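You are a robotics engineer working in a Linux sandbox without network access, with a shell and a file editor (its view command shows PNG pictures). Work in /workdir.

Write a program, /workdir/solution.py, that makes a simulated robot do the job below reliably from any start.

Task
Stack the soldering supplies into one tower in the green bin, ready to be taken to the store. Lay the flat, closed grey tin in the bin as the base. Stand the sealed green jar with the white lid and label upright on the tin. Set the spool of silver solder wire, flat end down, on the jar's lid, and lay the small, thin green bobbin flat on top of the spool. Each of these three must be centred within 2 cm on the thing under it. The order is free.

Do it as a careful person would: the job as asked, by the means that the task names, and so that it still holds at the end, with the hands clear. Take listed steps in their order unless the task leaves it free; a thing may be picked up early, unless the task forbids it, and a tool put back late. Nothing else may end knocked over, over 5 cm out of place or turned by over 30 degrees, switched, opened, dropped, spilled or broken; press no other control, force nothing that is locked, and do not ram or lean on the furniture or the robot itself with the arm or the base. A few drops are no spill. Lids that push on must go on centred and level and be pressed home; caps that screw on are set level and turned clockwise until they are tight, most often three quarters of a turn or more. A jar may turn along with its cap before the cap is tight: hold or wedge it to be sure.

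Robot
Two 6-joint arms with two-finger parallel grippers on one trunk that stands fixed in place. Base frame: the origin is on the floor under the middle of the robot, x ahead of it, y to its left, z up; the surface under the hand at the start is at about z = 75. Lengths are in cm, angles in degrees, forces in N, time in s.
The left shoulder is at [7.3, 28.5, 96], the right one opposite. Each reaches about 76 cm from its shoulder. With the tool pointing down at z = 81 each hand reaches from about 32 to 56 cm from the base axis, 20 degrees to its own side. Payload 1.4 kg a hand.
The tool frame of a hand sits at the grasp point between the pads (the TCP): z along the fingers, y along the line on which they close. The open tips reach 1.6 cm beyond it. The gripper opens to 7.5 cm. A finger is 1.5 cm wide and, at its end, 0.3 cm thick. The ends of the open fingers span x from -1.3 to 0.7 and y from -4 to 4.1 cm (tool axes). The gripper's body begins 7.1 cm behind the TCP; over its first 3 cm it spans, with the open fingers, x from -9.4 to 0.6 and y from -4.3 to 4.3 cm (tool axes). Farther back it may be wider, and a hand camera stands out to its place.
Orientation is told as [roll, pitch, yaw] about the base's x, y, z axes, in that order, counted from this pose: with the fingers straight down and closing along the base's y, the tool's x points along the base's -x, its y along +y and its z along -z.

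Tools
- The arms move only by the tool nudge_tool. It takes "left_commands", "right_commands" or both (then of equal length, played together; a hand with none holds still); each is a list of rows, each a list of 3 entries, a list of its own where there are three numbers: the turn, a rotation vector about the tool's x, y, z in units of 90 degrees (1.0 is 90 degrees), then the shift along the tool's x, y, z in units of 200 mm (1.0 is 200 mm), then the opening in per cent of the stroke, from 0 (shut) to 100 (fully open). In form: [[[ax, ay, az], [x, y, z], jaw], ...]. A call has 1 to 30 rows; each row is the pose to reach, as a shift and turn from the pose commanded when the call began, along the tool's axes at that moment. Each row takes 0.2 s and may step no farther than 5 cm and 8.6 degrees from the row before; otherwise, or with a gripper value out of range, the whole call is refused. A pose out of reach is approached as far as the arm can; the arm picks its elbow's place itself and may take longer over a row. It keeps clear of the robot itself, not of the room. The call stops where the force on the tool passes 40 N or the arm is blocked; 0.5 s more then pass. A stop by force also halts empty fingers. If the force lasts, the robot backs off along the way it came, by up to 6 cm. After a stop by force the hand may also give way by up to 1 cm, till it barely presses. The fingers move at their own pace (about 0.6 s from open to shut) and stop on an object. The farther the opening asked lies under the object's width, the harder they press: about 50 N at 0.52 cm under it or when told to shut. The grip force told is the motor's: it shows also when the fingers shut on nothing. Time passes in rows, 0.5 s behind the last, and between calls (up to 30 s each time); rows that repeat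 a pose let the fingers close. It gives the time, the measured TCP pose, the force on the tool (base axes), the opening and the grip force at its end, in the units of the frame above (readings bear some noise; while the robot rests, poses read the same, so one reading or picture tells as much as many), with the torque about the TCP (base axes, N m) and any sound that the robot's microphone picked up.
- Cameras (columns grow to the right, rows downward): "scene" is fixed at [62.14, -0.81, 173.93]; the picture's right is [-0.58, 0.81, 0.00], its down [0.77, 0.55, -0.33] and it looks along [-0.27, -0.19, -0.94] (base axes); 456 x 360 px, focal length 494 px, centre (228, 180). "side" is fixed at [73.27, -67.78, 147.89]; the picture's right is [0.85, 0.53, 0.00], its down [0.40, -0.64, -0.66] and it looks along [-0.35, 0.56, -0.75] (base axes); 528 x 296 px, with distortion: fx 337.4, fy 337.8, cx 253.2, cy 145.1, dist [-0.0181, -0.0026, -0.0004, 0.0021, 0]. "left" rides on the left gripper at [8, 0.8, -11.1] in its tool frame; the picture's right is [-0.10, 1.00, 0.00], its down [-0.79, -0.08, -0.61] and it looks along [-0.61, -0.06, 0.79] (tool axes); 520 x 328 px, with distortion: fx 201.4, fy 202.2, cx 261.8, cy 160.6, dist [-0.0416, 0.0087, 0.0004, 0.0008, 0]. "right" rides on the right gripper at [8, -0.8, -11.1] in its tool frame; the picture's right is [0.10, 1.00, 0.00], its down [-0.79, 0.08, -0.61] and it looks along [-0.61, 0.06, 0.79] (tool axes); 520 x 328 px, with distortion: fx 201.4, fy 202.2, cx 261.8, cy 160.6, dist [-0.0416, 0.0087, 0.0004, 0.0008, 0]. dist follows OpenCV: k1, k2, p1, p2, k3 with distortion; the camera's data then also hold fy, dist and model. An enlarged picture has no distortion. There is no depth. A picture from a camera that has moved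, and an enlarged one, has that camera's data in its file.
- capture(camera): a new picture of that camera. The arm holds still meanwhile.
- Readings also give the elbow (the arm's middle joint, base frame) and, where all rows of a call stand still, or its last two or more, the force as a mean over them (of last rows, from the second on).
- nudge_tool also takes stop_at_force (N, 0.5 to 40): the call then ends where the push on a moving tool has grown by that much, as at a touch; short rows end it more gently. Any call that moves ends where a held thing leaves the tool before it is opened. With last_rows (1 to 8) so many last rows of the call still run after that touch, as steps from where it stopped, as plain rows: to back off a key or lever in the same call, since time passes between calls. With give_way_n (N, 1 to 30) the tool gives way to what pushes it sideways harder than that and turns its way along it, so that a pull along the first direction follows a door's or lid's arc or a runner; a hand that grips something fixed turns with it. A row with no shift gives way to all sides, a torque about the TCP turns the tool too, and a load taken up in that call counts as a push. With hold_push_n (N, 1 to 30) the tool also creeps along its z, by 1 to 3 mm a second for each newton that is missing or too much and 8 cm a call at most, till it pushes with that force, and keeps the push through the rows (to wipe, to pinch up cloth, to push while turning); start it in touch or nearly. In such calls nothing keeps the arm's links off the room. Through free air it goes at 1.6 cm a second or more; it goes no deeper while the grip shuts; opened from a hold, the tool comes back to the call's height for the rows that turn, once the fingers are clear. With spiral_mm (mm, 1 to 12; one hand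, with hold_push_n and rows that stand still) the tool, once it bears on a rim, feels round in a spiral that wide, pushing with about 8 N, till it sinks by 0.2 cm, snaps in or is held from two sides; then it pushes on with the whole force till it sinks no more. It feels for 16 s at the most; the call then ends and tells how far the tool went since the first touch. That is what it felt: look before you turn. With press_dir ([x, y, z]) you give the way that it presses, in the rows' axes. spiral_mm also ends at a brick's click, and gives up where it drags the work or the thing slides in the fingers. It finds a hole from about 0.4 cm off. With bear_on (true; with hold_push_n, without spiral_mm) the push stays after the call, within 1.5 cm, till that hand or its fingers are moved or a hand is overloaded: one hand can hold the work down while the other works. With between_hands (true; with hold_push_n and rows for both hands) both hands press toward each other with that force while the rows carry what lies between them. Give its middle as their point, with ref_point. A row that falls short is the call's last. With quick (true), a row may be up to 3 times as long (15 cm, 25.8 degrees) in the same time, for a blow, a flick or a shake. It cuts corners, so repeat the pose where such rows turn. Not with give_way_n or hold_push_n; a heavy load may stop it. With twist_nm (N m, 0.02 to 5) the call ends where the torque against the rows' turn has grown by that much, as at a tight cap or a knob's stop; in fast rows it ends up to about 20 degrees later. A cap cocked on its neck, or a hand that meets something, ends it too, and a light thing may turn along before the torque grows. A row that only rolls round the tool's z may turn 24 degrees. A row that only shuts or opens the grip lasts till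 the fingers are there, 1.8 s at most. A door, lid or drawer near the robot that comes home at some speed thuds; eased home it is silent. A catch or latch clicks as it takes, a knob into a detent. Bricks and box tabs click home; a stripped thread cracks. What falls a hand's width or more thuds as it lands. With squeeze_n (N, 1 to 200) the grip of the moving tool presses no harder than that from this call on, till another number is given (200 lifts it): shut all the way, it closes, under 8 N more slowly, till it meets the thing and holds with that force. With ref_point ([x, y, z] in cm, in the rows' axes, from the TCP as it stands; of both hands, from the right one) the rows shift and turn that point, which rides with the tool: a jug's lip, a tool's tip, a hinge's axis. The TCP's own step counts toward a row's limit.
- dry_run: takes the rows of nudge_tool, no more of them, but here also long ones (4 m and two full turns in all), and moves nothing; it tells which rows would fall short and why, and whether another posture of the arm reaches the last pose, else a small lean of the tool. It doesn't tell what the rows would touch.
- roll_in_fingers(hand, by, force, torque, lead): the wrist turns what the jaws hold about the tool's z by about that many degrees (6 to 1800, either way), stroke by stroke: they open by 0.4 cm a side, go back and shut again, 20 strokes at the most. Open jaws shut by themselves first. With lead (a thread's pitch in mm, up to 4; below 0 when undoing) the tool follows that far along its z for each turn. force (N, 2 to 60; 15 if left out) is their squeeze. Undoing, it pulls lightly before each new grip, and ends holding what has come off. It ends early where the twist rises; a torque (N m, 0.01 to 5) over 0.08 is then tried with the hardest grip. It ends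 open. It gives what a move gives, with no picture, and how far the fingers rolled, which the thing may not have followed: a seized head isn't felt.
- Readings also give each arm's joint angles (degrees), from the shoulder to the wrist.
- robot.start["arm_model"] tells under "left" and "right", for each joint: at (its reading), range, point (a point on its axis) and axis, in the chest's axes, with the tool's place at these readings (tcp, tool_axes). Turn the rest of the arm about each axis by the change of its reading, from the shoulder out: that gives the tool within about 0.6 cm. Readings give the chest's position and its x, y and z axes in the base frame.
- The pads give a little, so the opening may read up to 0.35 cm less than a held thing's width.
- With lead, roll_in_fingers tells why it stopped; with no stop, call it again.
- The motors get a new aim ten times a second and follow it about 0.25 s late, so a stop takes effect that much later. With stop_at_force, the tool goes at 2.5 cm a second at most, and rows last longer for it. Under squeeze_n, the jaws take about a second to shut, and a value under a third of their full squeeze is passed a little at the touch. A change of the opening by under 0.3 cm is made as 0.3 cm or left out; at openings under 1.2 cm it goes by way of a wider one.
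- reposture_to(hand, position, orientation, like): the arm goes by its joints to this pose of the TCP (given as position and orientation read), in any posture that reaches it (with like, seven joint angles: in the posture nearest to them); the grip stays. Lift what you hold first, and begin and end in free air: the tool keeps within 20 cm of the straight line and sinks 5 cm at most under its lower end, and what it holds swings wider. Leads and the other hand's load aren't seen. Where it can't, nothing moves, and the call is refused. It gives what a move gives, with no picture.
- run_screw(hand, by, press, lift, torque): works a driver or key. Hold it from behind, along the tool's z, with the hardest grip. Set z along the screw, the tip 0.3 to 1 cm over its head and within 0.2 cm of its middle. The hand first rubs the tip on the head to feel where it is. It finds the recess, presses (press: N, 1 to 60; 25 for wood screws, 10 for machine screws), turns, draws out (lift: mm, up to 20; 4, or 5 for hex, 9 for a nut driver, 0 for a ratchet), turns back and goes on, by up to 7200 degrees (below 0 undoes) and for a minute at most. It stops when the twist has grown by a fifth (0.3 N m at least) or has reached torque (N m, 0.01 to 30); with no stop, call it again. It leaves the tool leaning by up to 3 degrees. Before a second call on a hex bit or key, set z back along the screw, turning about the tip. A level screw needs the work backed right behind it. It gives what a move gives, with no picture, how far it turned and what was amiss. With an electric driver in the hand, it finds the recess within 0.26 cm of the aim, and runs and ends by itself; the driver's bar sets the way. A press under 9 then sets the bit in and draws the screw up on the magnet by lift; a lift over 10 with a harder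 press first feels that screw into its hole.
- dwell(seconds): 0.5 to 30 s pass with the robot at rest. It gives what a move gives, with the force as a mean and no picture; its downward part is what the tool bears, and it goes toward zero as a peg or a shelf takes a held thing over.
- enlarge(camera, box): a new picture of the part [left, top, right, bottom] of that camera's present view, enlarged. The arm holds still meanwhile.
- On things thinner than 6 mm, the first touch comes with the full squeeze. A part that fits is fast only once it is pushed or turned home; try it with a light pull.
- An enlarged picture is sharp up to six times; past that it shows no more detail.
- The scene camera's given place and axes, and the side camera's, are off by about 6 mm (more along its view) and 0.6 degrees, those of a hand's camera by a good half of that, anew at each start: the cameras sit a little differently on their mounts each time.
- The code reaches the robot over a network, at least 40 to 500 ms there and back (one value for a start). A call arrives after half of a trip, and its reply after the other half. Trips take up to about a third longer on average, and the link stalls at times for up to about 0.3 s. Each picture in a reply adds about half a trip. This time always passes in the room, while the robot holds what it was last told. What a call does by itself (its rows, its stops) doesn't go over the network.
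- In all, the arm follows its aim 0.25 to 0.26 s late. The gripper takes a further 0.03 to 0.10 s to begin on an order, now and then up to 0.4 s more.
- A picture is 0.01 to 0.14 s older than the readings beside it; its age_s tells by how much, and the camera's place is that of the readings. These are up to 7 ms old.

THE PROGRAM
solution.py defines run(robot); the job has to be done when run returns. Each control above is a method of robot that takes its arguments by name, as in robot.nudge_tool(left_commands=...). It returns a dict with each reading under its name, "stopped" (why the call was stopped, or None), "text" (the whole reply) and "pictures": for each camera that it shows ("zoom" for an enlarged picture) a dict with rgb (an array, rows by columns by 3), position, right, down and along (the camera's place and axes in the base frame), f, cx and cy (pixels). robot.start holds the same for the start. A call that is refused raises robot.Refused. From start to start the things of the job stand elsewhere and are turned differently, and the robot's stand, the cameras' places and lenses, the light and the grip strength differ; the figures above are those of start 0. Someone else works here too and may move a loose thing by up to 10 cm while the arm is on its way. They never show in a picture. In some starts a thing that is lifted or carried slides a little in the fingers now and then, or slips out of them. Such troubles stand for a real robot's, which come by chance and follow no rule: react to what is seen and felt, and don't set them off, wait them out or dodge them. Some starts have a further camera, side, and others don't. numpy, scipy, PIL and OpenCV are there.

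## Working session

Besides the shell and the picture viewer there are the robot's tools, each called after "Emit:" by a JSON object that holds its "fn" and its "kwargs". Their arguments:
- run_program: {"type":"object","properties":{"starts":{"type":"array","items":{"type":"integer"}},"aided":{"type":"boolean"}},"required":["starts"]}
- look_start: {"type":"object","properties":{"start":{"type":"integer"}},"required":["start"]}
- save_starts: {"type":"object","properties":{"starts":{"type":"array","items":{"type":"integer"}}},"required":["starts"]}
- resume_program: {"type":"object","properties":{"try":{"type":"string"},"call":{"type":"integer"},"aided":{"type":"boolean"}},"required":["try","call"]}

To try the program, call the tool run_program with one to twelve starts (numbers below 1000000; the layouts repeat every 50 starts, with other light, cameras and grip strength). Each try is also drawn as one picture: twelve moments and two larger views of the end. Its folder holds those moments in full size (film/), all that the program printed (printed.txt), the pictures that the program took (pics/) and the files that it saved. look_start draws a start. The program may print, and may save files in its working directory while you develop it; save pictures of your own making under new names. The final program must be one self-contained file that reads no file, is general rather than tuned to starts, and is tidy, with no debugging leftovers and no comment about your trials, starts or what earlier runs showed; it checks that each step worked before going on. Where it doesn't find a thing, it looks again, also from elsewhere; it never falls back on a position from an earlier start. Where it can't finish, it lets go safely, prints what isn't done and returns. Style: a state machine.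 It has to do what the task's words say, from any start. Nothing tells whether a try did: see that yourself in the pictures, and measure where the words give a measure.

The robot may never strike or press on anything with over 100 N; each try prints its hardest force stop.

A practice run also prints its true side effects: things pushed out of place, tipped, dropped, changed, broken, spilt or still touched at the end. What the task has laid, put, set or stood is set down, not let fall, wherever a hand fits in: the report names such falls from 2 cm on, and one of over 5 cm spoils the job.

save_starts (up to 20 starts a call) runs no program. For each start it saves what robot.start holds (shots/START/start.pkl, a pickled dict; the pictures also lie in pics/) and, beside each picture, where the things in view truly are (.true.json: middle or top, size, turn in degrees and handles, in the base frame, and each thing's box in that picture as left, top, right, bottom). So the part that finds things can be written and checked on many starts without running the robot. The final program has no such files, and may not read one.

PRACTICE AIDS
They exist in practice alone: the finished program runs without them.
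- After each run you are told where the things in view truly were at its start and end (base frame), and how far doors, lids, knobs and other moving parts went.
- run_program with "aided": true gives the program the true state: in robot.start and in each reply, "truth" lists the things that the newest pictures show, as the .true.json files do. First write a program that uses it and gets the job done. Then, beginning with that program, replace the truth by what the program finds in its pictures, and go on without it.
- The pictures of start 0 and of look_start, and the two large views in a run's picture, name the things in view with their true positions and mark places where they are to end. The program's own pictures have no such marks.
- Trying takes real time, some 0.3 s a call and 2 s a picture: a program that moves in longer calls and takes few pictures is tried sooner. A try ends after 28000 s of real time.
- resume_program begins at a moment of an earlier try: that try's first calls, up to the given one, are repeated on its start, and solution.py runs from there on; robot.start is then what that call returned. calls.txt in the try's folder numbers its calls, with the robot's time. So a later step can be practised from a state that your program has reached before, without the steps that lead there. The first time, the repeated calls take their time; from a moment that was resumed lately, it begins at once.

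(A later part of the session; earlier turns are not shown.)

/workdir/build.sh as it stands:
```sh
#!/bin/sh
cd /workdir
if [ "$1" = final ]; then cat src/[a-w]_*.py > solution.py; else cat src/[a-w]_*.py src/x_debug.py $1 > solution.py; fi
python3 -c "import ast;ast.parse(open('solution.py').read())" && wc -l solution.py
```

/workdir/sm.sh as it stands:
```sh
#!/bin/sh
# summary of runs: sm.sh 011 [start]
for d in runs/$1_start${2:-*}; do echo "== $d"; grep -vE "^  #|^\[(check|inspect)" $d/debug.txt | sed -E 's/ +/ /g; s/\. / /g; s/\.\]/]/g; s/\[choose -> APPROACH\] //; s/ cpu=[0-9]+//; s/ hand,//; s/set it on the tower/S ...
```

View /workdir/runs/023_start8833/film.png

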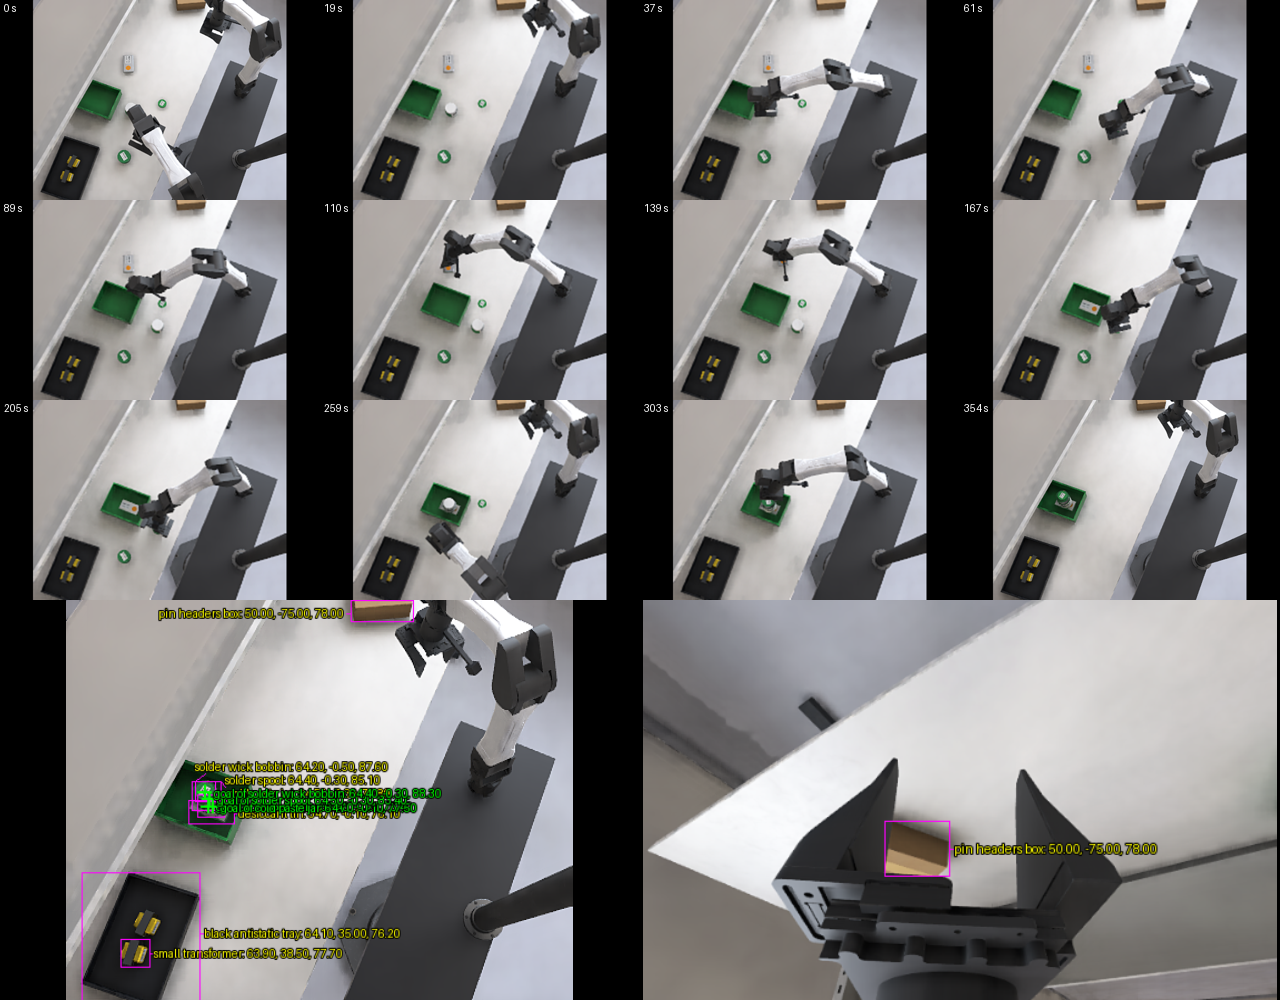

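View /workdir/pics/ends_023.png

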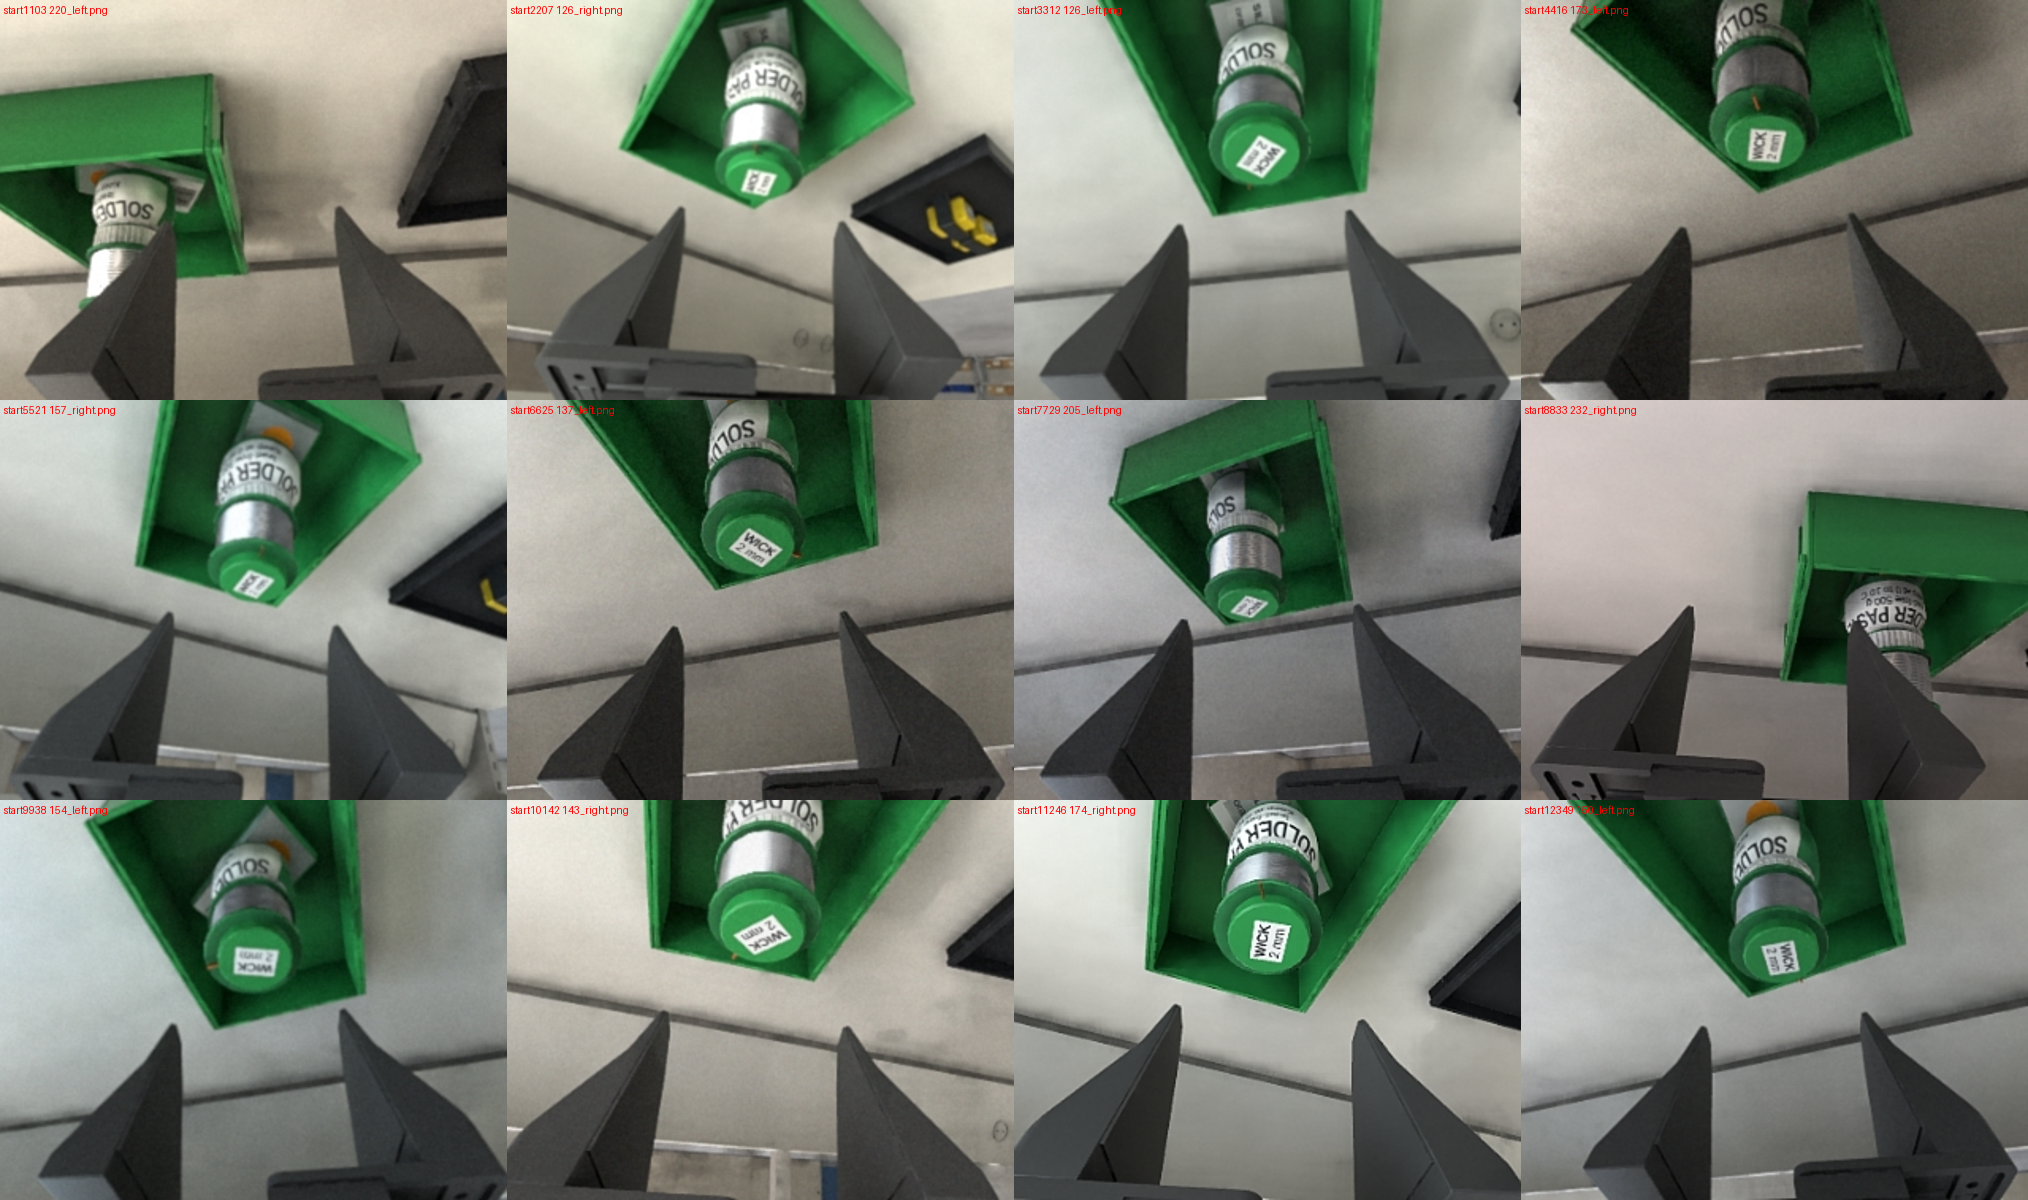

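Emit:
{"fn": "run_program", "kwargs": {"starts": [20100,20251,20402,20554,20705,20856,21008,21159,21310,21461,21613,21764]}}

```text
start 20100: the program ran to its end; ended at 184 s after 112 calls; force stops 0; side effects: none; picture: runs/024_start20100/film.png
truly, at the start (base frame, cm): desiccant tin middle [54.1, -37.1, 75.7], turned -114.0 degrees; green pass bin 901 top [55.0, -13.5, 75.4], turned -86.0 degrees; cold paste jar middle [37.0, -15.5, 78.0], turned -30.0 degrees; solder spool middle [33.8, 8.4, 77.0], turned -107.0 degrees; solder wick bobbin middle [49.1, -27.4, 75.4], turned -14.0 degrees; lid middle [37.0, -15.5, 80.6], turned -30.0 degrees; small transformer middle [50.3, 18.1, 77.7], turned -88.0 degrees; black antistatic tray middle [50.0, 21.5, 76.2], turned -83.0 degrees; small transformer middle [49.8, 25.0, 77.7], turned -79.0 degrees; green pass bin middle [55.0, -13.5, 78.0], turned -86.0 degrees; pin headers box middle [50.0, -75.0, 78.0], turned -60.0 degrees
truly, at the end (base frame, cm): desiccant tin middle [53.5, -13.6, 76.1], turned -127.0 degrees; green pass bin 901 top [55.0, -13.5, 75.4], turned -86.0 degrees; cold paste jar middle [53.3, -13.7, 79.8], turned -36.0 degrees; solder spool middle [53.3, -14.0, 85.1], turned -138.0 degrees; solder wick bobbin middle [53.2, -14.0, 87.6], turned -73.0 degrees; small transformer middle [49.8, 25.0, 77.7], turned -79.0 degrees; pin headers box middle [50.0, -75.0, 78.0], turned -60.0 degrees; black antistatic tray middle [50.0, 21.5, 76.2], turned -83.0 degrees; small transformer middle [50.3, 18.1, 77.7], turned -88.0 degrees
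right hand, tin: set it on the tower
right hand, jar: set it on the tower
right hand, spool: set it on the tower
right hand, spool: set it on the tower
right hand, bobbin: set it on the tower
The tower stands in the bin.

start 20251: the program ran to its end; ended at 302 s after 156 calls; force stops 0; side effects: none; picture: runs/024_start20251/film.png
truly, at the start (base frame, cm): desiccant tin middle [69.7, -13.3, 75.7], turned 42.0 degrees; green pass bin 901 top [61.2, 5.0, 75.4], turned -86.0 degrees; cold paste jar middle [43.2, 3.0, 78.0], turned -30.0 degrees; solder spool middle [35.0, 20.0, 77.0], turned 7.0 degrees; solder wick bobbin middle [35.6, -14.9, 75.4], turned 22.0 degrees; lid middle [43.2, 3.0, 80.6], turned -30.0 degrees; green pass bin middle [61.2, 5.0, 78.0], turned -86.0 degrees; pin headers box middle [50.0, -70.0, 78.0], turned -60.0 degrees; small transformer middle [56.5, 36.6, 77.7], turned -88.0 degrees; black antistatic tray middle [56.2, 40.0, 76.2], turned -83.0 degrees; small transformer middle [56.0, 43.5, 77.7], turned -79.0 degrees
truly, at the end (base frame, cm): desiccant tin middle [59.3, 5.0, 76.1], turned 3.0 degrees; cold paste jar middle [59.4, 5.0, 79.8], turned 17.0 degrees; solder spool middle [59.0, 4.9, 85.1], turned 23.0 degrees; solder wick bobbin middle [58.8, 5.1, 87.6], turned 81.0 degrees; small transformer middle [56.0, 43.5, 77.7], turned -79.0 degrees; pin headers box middle [50.0, -70.0, 78.0], turned -60.0 degrees; black antistatic tray middle [56.2, 40.0, 76.2], turned -83.0 degrees; small transformer middle [56.5, 36.6, 77.7], turned -88.0 degrees
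right hand, tin: push it to where it can be gripped
right hand, jar: put it down at a better place
right hand, tin: push it to where it can be gripped
right hand, tin: set it on the tower
left hand, jar: set it on the tower
left hand, spool: set it on the tower
left hand, bobbin: set it on the tower
The tower stands in the bin.

start 20402: the program ran to its end; ended at 168 s after 106 calls; force stops 0; side effects: none; picture: runs/024_start20402/film.png
truly, at the start (base frame, cm): desiccant tin middle [53.3, -36.4, 75.7], turned 89.0 degrees; green pass bin 901 top [55.0, -10.2, 75.4], turned -86.0 degrees; cold paste jar middle [37.0, -12.2, 78.0], turned -30.0 degrees; solder spool middle [34.0, 5.9, 77.0], turned -85.0 degrees; solder wick bobbin middle [31.8, -35.4, 75.4], turned 130.0 degrees; lid middle [37.0, -12.2, 80.6], turned -30.0 degrees; green pass bin middle [55.0, -10.2, 78.0], turned -86.0 degrees; small transformer middle [50.3, 21.4, 77.7], turned -88.0 degrees; black antistatic tray middle [50.0, 24.8, 76.2], turned -83.0 degrees; pin headers box middle [50.0, -70.0, 78.0], turned -60.0 degrees; small transformer middle [49.8, 28.3, 77.7], turned -79.0 degrees
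truly, at the end (base frame, cm): desiccant tin middle [53.4, -10.5, 76.1], turned -127.0 degrees; green pass bin 901 top [55.0, -10.2, 75.4], turned -86.0 degrees; cold paste jar middle [53.5, -10.8, 79.8], turned -38.0 degrees; solder spool middle [53.3, -11.0, 85.1], turned -117.0 degrees; solder wick bobbin middle [53.2, -11.1, 87.6], turned -178.0 degrees; pin headers box middle [50.0, -70.0, 78.0], turned -60.0 degrees; small transformer middle [49.8, 28.3, 77.7], turned -79.0 degrees; black antistatic tray middle [50.0, 24.8, 76.2], turned -83.0 degrees; small transformer middle [50.3, 21.4, 77.7], turned -88.0 degrees
right hand, tin: set it on the tower
right hand, jar: set it on the tower
right hand, spool: set it on the tower
right hand, bobbin: set it on the tower
The tower stands in the bin.

start 20554: the program ran to its end; ended at 247 s after 142 calls; force stops 0; side effects: none; picture: runs/024_start20554/film.png
truly, at the start (base frame, cm): desiccant tin middle [66.4, -35.9, 75.7], turned 143.0 degrees; green pass bin 901 top [55.0, -15.8, 75.4], turned -86.0 degrees; cold paste jar middle [37.0, -17.8, 78.0], turned -30.0 degrees; solder spool middle [35.2, -4.3, 77.0], turned 156.0 degrees; solder wick bobbin middle [45.6, -32.2, 75.4], turned 139.0 degrees; lid middle [37.0, -17.8, 80.6], turned -30.0 degrees; small transformer middle [50.3, 15.8, 77.7], turned -88.0 degrees; black antistatic tray middle [50.0, 19.2, 76.2], turned -83.0 degrees; green pass bin middle [55.0, -15.8, 78.0], turned -86.0 degrees; small transformer middle [49.8, 22.7, 77.7], turned -79.0 degrees
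truly, at the end (base frame, cm): desiccant tin middle [55.2, -15.5, 76.1], turned -116.0 degrees; green pass bin 901 top [55.0, -15.8, 75.4], turned -86.0 degrees; cold paste jar middle [55.0, -15.7, 79.8], turned -29.0 degrees; solder spool middle [54.8, -15.9, 85.1], turned 131.0 degrees; solder wick bobbin middle [54.6, -15.8, 87.6], turned 159.0 degrees; pin headers box middle [50.0, -75.0, 78.0], turned -60.0 degrees; small transformer middle [49.8, 22.7, 77.7], turned -79.0 degrees; black antistatic tray middle [50.0, 19.2, 76.2], turned -83.0 degrees; small transformer middle [50.3, 15.8, 77.7], turned -88.0 degrees
right hand, tin: push it to where it can be gripped
right hand, tin: put it down at a better place
right hand, tin: set it on the tower
right hand, jar: set it on the tower
right hand, spool: set it on the tower
right hand, bobbin: set it on the tower
The tower stands in the bin.

start 20705: the program ran to its end; ended at 614 s after 363 calls; force stops 0; side effects: none; picture: runs/024_start20705/film.png
truly, at the start (base frame, cm): desiccant tin middle [78.4, -21.2, 75.7], turned -44.0 degrees; green pass bin 901 top [72.1, 5.0, 75.4], turned -86.0 degrees; cold paste jar middle [54.1, 3.0, 78.0], turned -30.0 degrees; solder spool middle [43.7, 14.2, 77.0], turned -101.0 degrees; solder wick bobbin middle [45.7, -4.3, 75.4], turned 160.0 degrees; lid middle [54.1, 3.0, 80.6], turned -30.0 degrees; pin headers box middle [50.0, -70.0, 78.0], turned -60.0 degrees; green pass bin middle [72.1, 5.0, 78.0], turned -86.0 degrees
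truly, at the end (base frame, cm): desiccant tin middle [69.1, 5.2, 76.1], turned 2.0 degrees; green pass bin 901 top [69.6, 5.3, 75.4], turned -87.0 degrees; cold paste jar middle [68.9, 5.4, 79.8], turned 17.0 degrees; solder spool middle [68.9, 5.6, 85.1], turned -116.0 degrees; solder wick bobbin middle [69.0, 5.8, 87.6], turned 117.0 degrees; pin headers box middle [50.0, -70.0, 78.0], turned -60.0 degrees
right hand, jar: put it down at a better place
right hand, bin: slide it along the bench
right hand, bin: slide it along the bench
right hand, bin: slide it along the bench
right hand, bin: slide it along the bench
right hand, bin: slide it along the bench
right hand, bin: slide it along the bench
right hand, bin: slide it along the bench
right hand, bin: slide it along the bench
right hand, bin: slide it along the bench
right hand, bin: slide it along the bench
right hand, bin: slide it along the bench
right hand, tin: push it to where it can be gripped
right hand, tin: push it to where it can be gripped
right hand, tin: push it to where it can be gripped
right hand, tin: push it to where it can be gripped
right hand, tin: set it on the tower
left hand, jar: set it on the tower
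left hand, spool: set it on the tower
left hand, bobbin: set it on the tower
left hand, bin: slide it along the bench
The tower stands in the bin.

start 20856: the program ran to its end; ended at 216 s after 130 calls; force stops 0; side effects: none; picture: runs/024_start20856/film.png
truly, at the start (base frame, cm): desiccant tin middle [54.5, 2.0, 75.7], turned 42.0 degrees; green pass bin 901 top [55.0, 17.3, 75.4], turned -86.0 degrees; cold paste jar middle [37.0, 15.3, 78.0], turned -30.0 degrees; solder spool middle [43.2, 33.2, 77.0], turned 87.0 degrees; solder wick bobbin middle [36.4, 4.4, 75.4], turned 149.0 degrees; lid middle [37.0, 15.3, 80.6], turned -30.0 degrees; small transformer middle [50.3, 48.9, 77.7], turned -88.0 degrees; black antistatic tray middle [50.0, 52.3, 76.2], turned -83.0 degrees; green pass bin middle [55.0, 17.3, 78.0], turned -86.0 degrees; small transformer middle [49.8, 55.8, 77.7], turned -79.0 degrees; pin headers box middle [50.0, -70.0, 78.0], turned -60.0 degrees
truly, at the end (base frame, cm): desiccant tin middle [53.3, 17.2, 76.1], turned -45.0 degrees; green pass bin 901 top [55.0, 17.3, 75.4], turned -86.0 degrees; cold paste jar middle [53.1, 17.3, 79.8], turned -19.0 degrees; solder spool middle [53.0, 17.3, 85.1], turned 21.0 degrees; solder wick bobbin middle [52.7, 17.5, 87.6], turned 174.0 degrees; small transformer middle [49.8, 55.8, 77.7], turned -79.0 degrees; small transformer middle [50.3, 48.9, 77.7], turned -88.0 degrees; black antistatic tray middle [50.0, 52.3, 76.2], turned -83.0 degrees; pin headers box middle [50.0, -70.0, 78.0], turned -60.0 degrees; lid middle [53.1, 17.3, 82.4], turned -19.0 degrees
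right hand, tin: put it down at a better place
left hand, tin: set it on the tower
left hand, jar: set it on the tower
left hand, spool: set it on the tower
left hand, bobbin: set it on the tower
The tower stands in the bin.

start 21008: the program ran to its end; ended at 200 s after 130 calls; force stops 0; side effects: none; picture: runs/024_start21008/film.png
truly, at the start (base frame, cm): desiccant tin middle [57.0, -10.2, 75.7], turned 42.0 degrees; green pass bin 901 top [50.0, 12.3, 75.4], turned -86.0 degrees; cold paste jar middle [32.0, 10.3, 78.0], turned -30.0 degrees; solder spool middle [26.6, 29.0, 77.0], turned -57.0 degrees; solder wick bobbin middle [34.1, -6.7, 75.4], turned -68.0 degrees; lid middle [32.0, 10.3, 80.6], turned -30.0 degrees; green pass bin middle [50.0, 12.3, 78.0], turned -86.0 degrees; small transformer middle [45.3, 43.9, 77.7], turned -88.0 degrees; black antistatic tray middle [45.0, 47.3, 76.2], turned -83.0 degrees; small transformer middle [44.8, 50.8, 77.7], turned -79.0 degrees; pin headers box middle [45.0, -70.0, 78.0], turned -60.0 degrees
truly, at the end (base frame, cm): desiccant tin middle [50.3, 12.3, 76.1], turned -56.0 degrees; green pass bin 901 top [50.0, 12.3, 75.4], turned -86.0 degrees; cold paste jar middle [50.1, 12.5, 79.8], turned -14.0 degrees; solder spool middle [49.9, 12.5, 85.1], turned -5.0 degrees; solder wick bobbin middle [49.8, 12.7, 87.6], turned -37.0 degrees; small transformer middle [44.8, 50.8, 77.7], turned -79.0 degrees; small transformer middle [45.3, 43.9, 77.7], turned -88.0 degrees; black antistatic tray middle [45.0, 47.3, 76.2], turned -83.0 degrees; pin headers box middle [45.0, -70.0, 78.0], turned -60.0 degrees
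right hand, tin: put it down at a better place
left hand, tin: set it on the tower
left hand, jar: set it on the tower
left hand, spool: set it on the tower
left hand, bobbin: set it on the tower
The tower stands in the bin.

start 21159: the program ran to its end; ended at 333 s after 200 calls; force stops 0; side effects: none; picture: runs/024_start21159/film.png
truly, at the start (base frame, cm): desiccant tin middle [50.1, -15.6, 75.7], turned -3.0 degrees; green pass bin 901 top [58.5, 10.0, 75.4], turned -86.0 degrees; cold paste jar middle [40.5, 8.0, 78.0], turned -30.0 degrees; solder spool middle [36.0, 19.0, 77.0], turned -18.0 degrees; solder wick bobbin middle [33.5, -10.5, 75.4], turned 49.0 degrees; lid middle [40.5, 8.0, 80.6], turned -30.0 degrees; pin headers box middle [50.0, -65.0, 78.0], turned -60.0 degrees; green pass bin middle [58.5, 10.0, 78.0], turned -86.0 degrees; small transformer middle [53.8, 41.6, 77.7], turned -88.0 degrees; black antistatic tray middle [53.5, 45.0, 76.2], turned -83.0 degrees
truly, at the end (base frame, cm): desiccant tin middle [56.9, 10.1, 76.1], turned 4.0 degrees; cold paste jar middle [56.7, 10.4, 79.8], turned -19.0 degrees; solder spool middle [56.6, 10.5, 85.1], turned -36.0 degrees; solder wick bobbin middle [56.6, 10.8, 87.6], turned 98.0 degrees; small transformer middle [53.3, 48.5, 77.7], turned -79.0 degrees; pin headers box middle [50.0, -65.0, 78.0], turned -60.0 degrees; small transformer middle [53.8, 41.6, 77.7], turned -88.0 degrees; black antistatic tray middle [53.5, 45.0, 76.2], turned -83.0 degrees
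right hand, tin: put it down at a better place
left hand, tin: set it on the tower
CARRY: the left arm stopped in row 9 (left hand): the held thing left the tool; the commanded pose is now the measured one
right hand, tin: push it to where it can be gripped
left hand, tin: set it on the tower
GRASP: the left arm stopped in row 7 (left hand): the held thing left the tool; the commanded pose is now the measured one
left hand, tin: set it on the tower
left hand, jar: set it on the tower
left hand, spool: set it on the tower
CARRY: the left arm stopped in row 8 (left hand): the held thing left the tool; the commanded pose is now the measured one
left hand, spool: set it on the tower
left hand, bobbin: set it on the tower
The tower stands in the bin.

start 21310: the program ran to its end; ended at 190 s after 125 calls; force stops 0; side effects: none; picture: runs/024_start21310/film.png
truly, at the start (base frame, cm): desiccant tin middle [51.1, -25.4, 75.7], turned -41.0 degrees; green pass bin 901 top [55.0, 0.8, 75.4], turned -86.0 degrees; cold paste jar middle [37.0, -1.2, 78.0], turned -30.0 degrees; solder spool middle [36.3, 10.0, 77.0], turned -69.0 degrees; solder wick bobbin middle [35.8, -19.7, 75.4], turned 107.0 degrees; lid middle [37.0, -1.2, 80.6], turned -30.0 degrees; green pass bin middle [55.0, 0.8, 78.0], turned -86.0 degrees; pin headers box middle [50.0, -70.0, 78.0], turned -60.0 degrees; small transformer middle [50.3, 32.4, 77.7], turned -88.0 degrees; black antistatic tray middle [50.0, 35.8, 76.2], turned -83.0 degrees; small transformer middle [49.8, 39.3, 77.7], turned -79.0 degrees
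truly, at the end (base frame, cm): desiccant tin middle [53.3, 0.8, 76.1], turned 63.0 degrees; green pass bin 901 top [55.0, 0.8, 75.4], turned -86.0 degrees; cold paste jar middle [53.2, 0.5, 79.8], turned -39.0 degrees; solder spool middle [52.9, 0.8, 85.1], turned -68.0 degrees; solder wick bobbin middle [52.7, 1.0, 87.6], turned 134.0 degrees; small transformer middle [49.8, 39.3, 77.7], turned -79.0 degrees; black antistatic tray middle [50.0, 35.8, 76.2], turned -83.0 degrees; small transformer middle [50.3, 32.4, 77.7], turned -88.0 degrees; pin headers box middle [50.0, -70.0, 78.0], turned -60.0 degrees
right hand, tin: set it on the tower
right hand, jar: set it on the tower
right hand, spool: set it on the tower
CARRY: the right arm stopped in row 5 (right hand): the held thing left the tool; the commanded pose is now the measured one
left hand, spool: set it on the tower
left hand, bobbin: set it on the tower
The tower stands in the bin.

start 21461: the program ran to its end; ended at 219 s after 143 calls; force stops 0; side effects: none; picture: runs/024_start21461/film.png
truly, at the start (base frame, cm): desiccant tin middle [45.3, -3.0, 75.7], turned 31.0 degrees; green pass bin 901 top [50.0, 22.2, 75.4], turned -86.0 degrees; cold paste jar middle [32.0, 20.2, 78.0], turned -30.0 degrees; solder spool middle [33.1, 35.2, 77.0], turned -90.0 degrees; solder wick bobbin middle [23.7, -3.9, 75.4], turned -162.0 degrees; lid middle [32.0, 20.2, 80.6], turned -30.0 degrees; green pass bin middle [50.0, 22.2, 78.0], turned -86.0 degrees; small transformer middle [45.3, 53.8, 77.7], turned -88.0 degrees; pin headers box middle [45.0, -70.0, 78.0], turned -60.0 degrees; black antistatic tray middle [45.0, 57.2, 76.2], turned -83.0 degrees; small transformer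 middle [44.8, 60.7, 77.7], turned -79.0 degrees
truly, at the end (base frame, cm): desiccant tin middle [48.3, 22.1, 76.1], turned -55.0 degrees; green pass bin 901 top [50.0, 22.2, 75.4], turned -86.0 degrees; cold paste jar middle [48.1, 22.4, 79.8], turned -3.0 degrees; solder spool middle [48.0, 22.3, 85.1], turned -128.0 degrees; solder wick bobbin middle [47.8, 22.4, 87.6], turned 19.0 degrees; small transformer middle [45.3, 53.8, 77.7], turned -88.0 degrees; small transformer middle [44.8, 60.7, 77.7], turned -79.0 degrees; black antistatic tray middle [45.0, 57.2, 76.2], turned -83.0 degrees; pin headers box middle [45.0, -70.0, 78.0], turned -60.0 degrees; lid middle [48.1, 22.4, 82.4], turned -3.0 degrees; green pass bin middle [50.0, 22.2, 78.0], turned -86.0 degrees
left hand, tin: set it on the tower
left hand, jar: set it on the tower
left hand, spool: set it on the tower
left hand, bobbin: set it on the tower
GRASP: something holds the left hand up
left hand, bobbin: set it on the tower
GRASP: the jaws shut to 0.0 cm, which is not the bobbin's width
left hand, bobbin: set it on the tower
left hand, bobbin: set it on the tower
The tower stands in the bin.

start 21613: the program ran to its end; ended at 299 s after 187 calls; force stops 0; side effects: none; picture: runs/024_start21613/film.png
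truly, at the start (base frame, cm): desiccant tin middle [61.2, -21.3, 75.7], turned 32.0 degrees; green pass bin 901 top [70.5, 0.0, 75.4], turned -86.0 degrees; cold paste jar middle [52.5, -2.0, 78.0], turned -30.0 degrees; solder spool middle [50.6, 7.2, 77.0], turned -112.0 degrees; solder wick bobbin middle [44.8, -12.8, 75.4], turned -52.0 degrees; lid middle [52.5, -2.0, 80.6], turned -30.0 degrees; green pass bin middle [70.5, 0.0, 78.0], turned -86.0 degrees; small transformer middle [65.8, 31.6, 77.7], turned -88.0 degrees
truly, at the end (base frame, cm): desiccant tin middle [66.6, 0.0, 76.1], turned 53.0 degrees; green pass bin 901 top [68.2, 0.2, 75.4], turned -87.0 degrees; cold paste jar middle [66.6, -0.1, 79.8], turned -28.0 degrees; solder spool middle [66.4, 0.0, 85.1], turned -56.0 degrees; solder wick bobbin middle [66.2, 0.3, 87.6], turned -66.0 degrees; pin headers box middle [55.0, -75.0, 78.0], turned -60.0 degrees; small transformer middle [65.3, 38.5, 77.7], turned -79.0 degrees
right hand, jar: put it down at a better place
left hand, spool: put it down at a better place
left hand, bin: slide it along the bench
right hand, tin: set it on the tower
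right hand, jar: set it on the tower
left hand, spool: set it on the tower
left hand, bobbin: set it on the tower
left hand, bin: slide it along the bench
The tower stands in the bin.

start 21764: the program ran to its end; ended at 217 s after 130 calls; force stops 0; side effects: none; picture: runs/024_start21764/film.png
truly, at the start (base frame, cm): desiccant tin middle [59.9, -8.9, 75.7], turned 126.0 degrees; green pass bin 901 top [55.0, 17.4, 75.4], turned -86.0 degrees; cold paste jar middle [37.0, 15.4, 78.0], turned -30.0 degrees; solder spool middle [47.2, 32.5, 77.0], turned 24.0 degrees; solder wick bobbin middle [45.2, -5.2, 75.4], turned -13.0 degrees; lid middle [37.0, 15.4, 80.6], turned -30.0 degrees; green pass bin middle [55.0, 17.4, 78.0], turned -86.0 degrees; small transformer middle [50.3, 49.0, 77.7], turned -88.0 degrees; pin headers box middle [50.0, -70.0, 78.0], turned -60.0 degrees; black antistatic tray middle [50.0, 52.4, 76.2], turned -83.0 degrees; small transformer middle [49.8, 55.9, 77.7], turned -79.0 degrees
truly, at the end (base frame, cm): desiccant tin middle [53.3, 17.4, 76.1], turned 134.0 degrees; green pass bin 901 top [55.0, 17.4, 75.4], turned -86.0 degrees; cold paste jar middle [53.2, 17.6, 79.8], turned -19.0 degrees; solder spool middle [52.8, 17.7, 85.1], turned 81.0 degrees; solder wick bobbin middle [52.5, 17.8, 87.6], turned 15.0 degrees; small transformer middle [50.3, 49.0, 77.7], turned -88.0 degrees; small transformer middle [49.8, 55.9, 77.7], turned -79.0 degrees; black antistatic tray middle [50.0, 52.4, 76.2], turned -83.0 degrees; pin headers box middle [50.0, -70.0, 78.0], turned -60.0 degrees; lid middle [53.2, 17.6, 82.4], turned -19.0 degrees
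left hand, tin: put it down at a better place
left hand, tin: set it on the tower
left hand, jar: set it on the tower
left hand, spool: set it on the tower
left hand, bobbin: set it on the tower
The tower stands in the bin.
```

```bash
cd /workdir && ./build.sh
```

```text
2234 solution.py
```

Emit:
{"fn": "run_program", "kwargs": {"starts": [20705,21461], "aided": true}}

```text
start 20705: the program ran to its end; ended at 584 s after 335 calls; force stops 0; side effects: none; picture: runs/025_start20705/film.png
truly, at the start (base frame, cm): desiccant tin middle [78.4, -21.2, 75.7], turned -44.0 degrees; green pass bin 901 top [72.1, 5.0, 75.4], turned -86.0 degrees; cold paste jar middle [54.1, 3.0, 78.0], turned -30.0 degrees; solder spool middle [43.7, 14.2, 77.0], turned -101.0 degrees; solder wick bobbin middle [45.7, -4.3, 75.4], turned 160.0 degrees; lid middle [54.1, 3.0, 80.6], turned -30.0 degrees; pin headers box middle [50.0, -70.0, 78.0], turned -60.0 degrees; green pass bin middle [72.1, 5.0, 78.0], turned -86.0 degrees
truly, at the end (base frame, cm): desiccant tin middle [69.7, 3.4, 76.1], turned 2.0 degrees; green pass bin 901 top [69.9, 3.6, 75.4], turned -88.0 degrees; cold paste jar middle [69.6, 3.8, 79.8], turned 11.0 degrees; solder spool middle [69.4, 3.9, 85.1], turned -89.0 degrees; solder wick bobbin middle [69.3, 4.2, 87.6], turned 132.0 degrees; pin headers box middle [50.0, -70.0, 78.0], turned -60.0 degrees
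The tower stands in the bin.

start 21461: the program ran to its end; ended at 252 s after 158 calls; force stops 0; side effects: none; picture: runs/025_start21461/film.png
truly, at the start (base frame, cm): desiccant tin middle [45.3, -3.0, 75.7], turned 31.0 degrees; green pass bin 901 top [50.0, 22.2, 75.4], turned -86.0 degrees; cold paste jar middle [32.0, 20.2, 78.0], turned -30.0 degrees; solder spool middle [33.1, 35.2, 77.0], turned -90.0 degrees; solder wick bobbin middle [23.7, -3.9, 75.4], turned -162.0 degrees; lid middle [32.0, 20.2, 80.6], turned -30.0 degrees; green pass bin middle [50.0, 22.2, 78.0], turned -86.0 degrees; small transformer middle [45.3, 53.8, 77.7], turned -88.0 degrees; pin headers box middle [45.0, -70.0, 78.0], turned -60.0 degrees; black antistatic tray middle [45.0, 57.2, 76.2], turned -83.0 degrees; small transformer middle [44.8, 60.7, 77.7], turned -79.0 degrees
truly, at the end (base frame, cm): desiccant tin middle [50.6, 22.5, 76.1], turned 4.0 degrees; green pass bin 901 top [50.0, 22.2, 75.4], turned -86.0 degrees; cold paste jar middle [50.3, 22.8, 79.8], turned 13.0 degrees; solder spool middle [50.1, 22.7, 85.1], turned -127.0 degrees; solder wick bobbin middle [50.1, 22.7, 87.6], turned -30.0 degrees; small transformer middle [45.3, 53.8, 77.7], turned -88.0 degrees; small transformer middle [44.8, 60.7, 77.7], turned -79.0 degrees; black antistatic tray middle [45.0, 57.2, 76.2], turned -83.0 degrees; pin headers box middle [45.0, -70.0, 78.0], turned -60.0 degrees; lid middle [50.3, 22.8, 82.4], turned 13.0 degrees; green pass bin middle [50.0, 22.2, 78.0], turned -86.0 degrees
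GRASP: the tin is not under the hand
GRASP: something holds the left hand up
The tower stands in the bin.
```

```bash
cd /workdir && ./build.sh final; W=170 ./sm.sh 025; grep -n -B14 -A6 "^GRASP" runs/025_start21461/debug.txt | sed -E 's/ +/ /g' | cut -c1-200
```

```text
2176 solution.py
== runs/025_start20705
[survey -> CHOOSE] t=22 front 25.5 bob[45.5 -6.1 75 ] spo[43.9 12.3 75 ] tra[65 36.1 75 ] jar[54 1 75] bin[72 2.6 75 ] tin[ 78 -23.8 75 ] mounts [[8.14, 0.25, -10.76], [7
right jar: RELAY t=22 cost 2.3 take [54 1 78 33 34 0] leave [35 -0 78 45 34 0]
right bin: SLIDE t=57 cost 14.1 take [66 -5 80 3 52 0] leave [54 -2 80 3 52 0]
left bin: SLIDE t=86 cost 8.1 take [54 13 81 2 44 0] leave [63 10 81 2 44 0]
left bin: SLIDE t=120 cost 7.2 take [64 10 81 2 44 0] leave [52 10 81 2 44 0]
 TEXT eft joints allow a turn about the tool's z of: [140.0, -90.0] / chest position: [0.0, -0.0, 96.01] / chest axes: [[1.0, 0.0, 0.0], [0.0, 1.0, 0.0], [0.0, 0.0, 1.0]]
left bin: SLIDE t=149 cost 7.2 take [52 10 81 3 44 0] leave [63 10 81 3 44 0]
left bin: SLIDE t=177 cost 6.6 take [63 9 81 3 44 0] leave [51 9 81 3 44 0]
 TEXT eft joints allow a turn about the tool's z of: [150.0, -90.0] / chest position: [0.0, -0.0, 96.01] / chest axes: [[1.0, 0.0, 0.0], [0.0, 1.0, 0.0], [0.0, 0.0, 1.0]]
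left bin: SLIDE t=205 cost 7.1 take [51 9 81 3 44 0] leave [63 9 81 3 44 0]
left bin: SLIDE t=235 cost 7.1 take [63 9 81 3 44 0] leave [51 12 81 3 44 0]
 TEXT eft joints allow a turn about the tool's z of: [140.0, -90.0] / chest position: [0.0, -0.0, 96.01] / chest axes: [[1.0, 0.0, 0.0], [0.0, 1.0, 0.0], [0.0, 0.0, 1.0]]
left bin: SLIDE t=264 cost 7.4 take [52 12 81 3 44 0] leave [64 9 81 3 44 0]
left bin: SLIDE t=293 cost 7.9 take [64 9 80 3 48 0] leave [52 12 80 3 48 0]
right tin: RAKE t=321 cost 53.2 take [ 76 -18 76 111 0 -60] leave [ 73 -27 76 111 0 -60]
right tin: RAKE t=354 cost 53.1 take [ 75 -27 76 90 0 -60] leave [ 70 -35 76 90 0 -60]
[approach -> CHOOSE] t=360
right tin: RAKE t=360 cost 26.0 take [ 75 -27 76 90 0 -60] leave [ 69 -34 76 90 0 -60]
right tin: RAKE t=383 cost 13.6 take [ 69 -33 77 64 0 -52] leave [ 65 -38 77 64 0 -52]
right tin: STACK t=408 cost 10.0 take [ 67 -41 77 -17 50 0] leave [58 5 77 2 50 0]
left jar: STACK t=452 cost 1.6 take [ 35 -0 78 -45 30 0] leave [ 58 4 80 -10 30 0]
left spool: STACK t=494 cost 0.7 take [ 43 13 78 -24 30 0] leave [ 58 5 86 -10 30 0]
left bobbin: STACK t=524 cost 1.4 take [45 -6 77 18 30 0] leave [ 58 5 89 -10 30 0]
left bin: SLIDE t=554 cost 5.3 take [52 12 80 2 48 0] leave [64 9 80 2 48 0]
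The tower stands in the bin.
== runs/025_start21461
[survey -> CHOOSE] t=23 front 20.0 bin[49.8 22.1 75 ] tra[44.7 53.2 75 ] tin[45.3 -3.1 75 ] spo[32.9 35.1 75 ] bob[23.6 -3.9 75 ] jar[31.8 20 75 ] mounts [[8.05, 1.09, -1
left tin: STACK t=23 cost 3.5 take [45 -3 77 31 20 0] leave [ 48 22 77 -55 20 0]
GRASP: the tin is not under the hand
[survey -> CHOOSE] t=47 front 20.0 bin[49.9 22.2 75 ] tra[45.2 52.8 75 ] tin[53.1 -7.6 75 ] spo[32.9 35.1 75 ] bob[23.5 -4 75 ] jar[31.8 20 75 ] mounts [[8.05, 1.09, -11.
right tin: RELAY t=47 cost 7.9 take [53 -8 77 30 30 0] leave [ 52 -4 77 -12 30 0]
left tin: STACK t=85 cost 3.1 take [ 52 -4 77 -11 25 0] leave [49 22 77 5 25 0]
left jar: STACK t=126 cost 0.2 take [ 32 20 78 -36 25 0] leave [50 23 80 6 25 0]
left spool: STACK t=161 cost 0.2 take [33 35 78 27 25 0] leave [ 50 23 86 -10 25 0]
left bobbin: STACK t=192 cost 1.9 take [ 23 -4 77 -80 20 0] leave [ 50 23 89 -10 20 0]
 TEXT left joints allow a turn about the tool's z of: [0.0, -140.0] / chest position: [0.0, -0.0, 95.99] / chest axes: [[1.0, 0.0, 0.0], [0.0, 1.0, 0.0], [0.0, 0.0, 1.0]]
 TEXT left joints allow a turn about the tool's z of: [0.0, -140.0] / chest position: [0.0, -0.0, 95.99] / chest axes: [[1.0, 0.0, 0.0], [0.0, 1.0, 0.0], [0.0, 0.0, 1.0]]
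GRASP: something holds the left hand up
[survey -> CHOOSE] t=211 front 20.0 bin[49.7 22.1 75 ] tra[44.7 55.5 75 ] bob[23.5 -4.1 75 ] tin[50.4 22.5 75.4] jar[50 22.8 76.8] spo[50 22.6 83.1] mounts [[8.05, 1.09, 
left bobbin: STACK t=211 cost 4.7 take [ 24 -4 77 -141 41 0] leave [ 49 23 89 -10 41 0]
The tower stands in the bin.
7- #7 l to(1) [26. 50. 95. 35. 5. 0.] err [ 0. -0. 0.1] 0.4 lead [ 0. 0. -0.2] [-0.3 -0.1 0.5]
8- #8 r to(1) [32.2 7.8 92. 55.2 14.9 0. ] err [ 0. 0. -0.] 0.5 lead [-0.2 0.1 -0.3] [-0.4 0.1 0.4]
9- #9 look [-0.5 0.8 -0.3] [ 2.3 -1.1 0.1] bin m1.00 s0.7 e-0.2,-0.1 | tra m0.92 s0.6 | tin m0.97 s0.6 e-0.0,-0.2 | jar m0.87 s0.9 e-0.2,-0.2
10- #10 r to(1) [ 39.1 -25.8 91.5 7.4 8. 0. ] err [-0.1 -0. -0.1] 0.5 lead [ 0.1 -0.1 -0.1] [0.3 0.1 0. ]
11- #11 look [-0.2 -0.1 0.5] [ 0.5 -1.4 0.2] bin m1.00 s0.6 e-0.2,-0.1 | tin m0.90 s1.0 e+0.0,-0.1
12-[survey -> CHOOSE] t=23 cpu=3 front 20.0 bin[49.8 22.1 75. ] tra[44.7 53.2 75. ] tin[45.3 -3.1 75. ] spo[32.9 35.1 75. ] bob[23.6 -3.9 75. ] jar[31.8 20. 75. ] mounts [[8.05, 1.09, -11.15], [7.87, 
13-left hand, tin: set it on the tower
14-[choose -> APPROACH] t=23 cpu=3 cost 3.5 take [45. -3. 77. 31. 20. 0.] leave [ 48. 22. 77. -55. 20. 0.]
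15- #12 r to(1) [ 26. -50. 95. -35. 5. 0.] err [-0.1 0.2 -0. ] 0.7 lead [ 0.2 -0.2 -0.1] [ 0.1 -0.3 0.1]
16- #13 l to(1) [44.2 -2.7 85. 31.2 20. 0. ] err [-0.1 0.3 -0.1] 0.3 lead [ 0. -0.3 -0.3] [ 0.7 -0.1 0.1]
17- #14 look [-0.1 -0. 0. ] [0.2 0.3 0.1] bin m1.00 s0.6 e-0.2,-0.0 | tra m0.96 s0.4 | tin m0.91 s1.0 e+0.1,-0.2 | jar m0.91 s0.2 e-0.2,-0.2
18- #15 l to(1) [45. -3.4 80.1 31.3 20. 0. ] err [ 0.1 -0.2 0.3] 0.6 lead [ 0.1 -0. -0.7] [ 0.4 -0. 0.3]
19- #16 l to(1) [45. -3.4 78.8 31.3 20. 0. ] err [ 0.2 -0.3 0.2] 0.6 lead [-0.1 0.2 -0.9] [0.8 0.4 0.3]
20- #17 look [-0. -0. 0.] [ 0.1 -0. 0.1] bin m1.00 s0.5 e-0.2,-0.0 | tra? m0.00 s0.1 | tin? m0.06 s1.0 e-7.9,+4.5
21:GRASP: the tin is not under the hand
22- #19 jaws 7.5 -> 7.51 F0.0 z79.09
23- #20 l to(1) [45.2 -3.7 81.1 31.5 20.3 -0.4] err [0.1 0. 0. ] 0.5 lead [ 0.1 -0.2 0.9] [-0.5 -0.4 0.2]
24- #21 jaws 7.5 -> 7.51 F0.0 z81.09
25- #22 look [-0. -0. -0.1] [-0.2 0.1 0. ] bin m0.97 s0.5 e-0.1,+0.0 | tra? m0.00 s0.1 | tin? m0.02 s1.0 e-7.9,+4.5
26- #23 l to(2) [26. 50. 95. 35. 5. 0.] err [-0.1 -0. -0.3] 0.6 lead [0.1 0.1 0.2] [-0.1 0.2 -0.1]
27- #25 look [ 0. 0. -0.2] [-0.1 -0.1 0.3] bin m0.90 s0.7 e-0.1,+0.0 | tra m0.73 s0.6 | tin m0.98 s0.9 e-0.1,+0.0 | spo m0.79 s1.0 e-0.3,-0.0 | bob m0.96 s1.0 e-0.1,-0.1 | jar m0.84 s1.0 e-0.2,-0.1
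--
127- #116 down [-0.02 -0.03 -0.11] [-0.1 0.3 0. ]
128- #117 jaws 7.5 -> 7.51 F0.0 z85.65
129- #118 l to(1) [49.3 22.9 90. -9.7 24.3 0.1] err [-0.1 0.1 -0.1] 0.3 lead [ 0.3 -0.1 0.9] [-0.1 -1. -0. ]
130- #119 l to(1) [48.7 23. 93.8 -9.5 25. 0. ] err [-0. -0.1 -0.1] 0.4 lead [ 0.1 -0.1 0.9] [-0.6 -1.2 -0. ]
131- #120 look [-0. 0. -0.] [ 0.1 0.2 -0. ] bin m0.94 s0.6 e-0.3,-0.1 | tra? m0.00 s0.1 | tin? m0.97 s0.1 e-0.2,-0.0 | jar? m0.00 s0.4 e-0.3,-0.0 | spo m0.96 s1.0 e-0.1,-0.1
132-[check -> CHOOSE] t=192 cpu=17 tin[50.4 22.5 75.4] jar[50. 22.8 76.8] spo[50. 22.6 83.1]
133-left hand, bobbin: set it on the tower
134-[choose -> APPROACH] t=192 cpu=17 cost 1.9 take [ 23. -4. 77. -80. 20. 0.] leave [ 50. 23. 89. -10. 20. 0.]
135- #121 l to(1) [ 23. -2.7 87. -80.4 20. 0. ] err [-0.1 0. -0. ] 0.3 lead [ 0.1 -0.5 -0.2] [ 0. 0.2 -0.6]
136- #122 look [0.3 0.2 0. ] [-0. -0.6 0.1] bob m0.95 s1.0 e-0.2,-0.1
137- TEXT left joints allow a turn about the tool's z of: [0.0, -140.0] / chest position: [0.0, -0.0, 95.99] / chest axes: [[1.0, 0.0, 0.0], [0.0, 1.0, 0.0], [0.0, 0.0, 1.0]]
138- #123 l to(1) [ 23.4 -3.7 79.6 -80.4 20. 0. ] err [-0.3 0.6 2.4] 0.4 lead [-0.4 0.3 -0.7] [ 0.7 0.8 -0.1]
139- TEXT left joints allow a turn about the tool's z of: [0.0, -140.0] / chest position: [0.0, -0.0, 95.99] / chest axes: [[1.0, 0.0, 0.0], [0.0, 1.0, 0.0], [0.0, 0.0, 1.0]]
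140- #124 l to(1) [ 23.4 -3.7 78.3 -80.4 20. 0. ] err [-0.3 0.6 3.7] 0.4 lead [-0.4 0.3 -0.7] [ 0.7 0.8 -0.1]
141:GRASP: something holds the left hand up
142- #126 jaws 7.5 -> 7.47 F0.0 z81.90
143- #127 l to(1) [ 23.1 -3. 85.9 -80.6 19.9 -0. ] err [ 0. -0.3 0.1] 0.1 lead [-0.1 -0.1 0.6] [-0.8 -0.2 -0.2]
144- #128 jaws 7.5 -> 7.47 F0.1 z85.99
145- #129 look [-0. 0. -0.] [0. 0. 0.] bob m0.96 s1.0 e-0.2,-0.2
146- #130 l to(2) [26. 50. 95. 35. 5. 0.] err [-0.2 -0.1 0.2] 0.5 lead [ 0.2 0.3 -0.3] [-0.1 0.3 0.2]
147- #132 look [ 0.1 -0. -0.2] [-0.2 -0. 0.2] bin m0.90 s0.7 e-0.2,-0.1 | tra m1.00 s0.6 | bob m0.96 s1.0 e-0.2,-0.2 | tin? m0.00 s0.5 e-0.1,-0.1 | jar? m0.00 s0.5 e-0.2,-0.1 | spo m0.84 s1.0 e-0.3,-0
```

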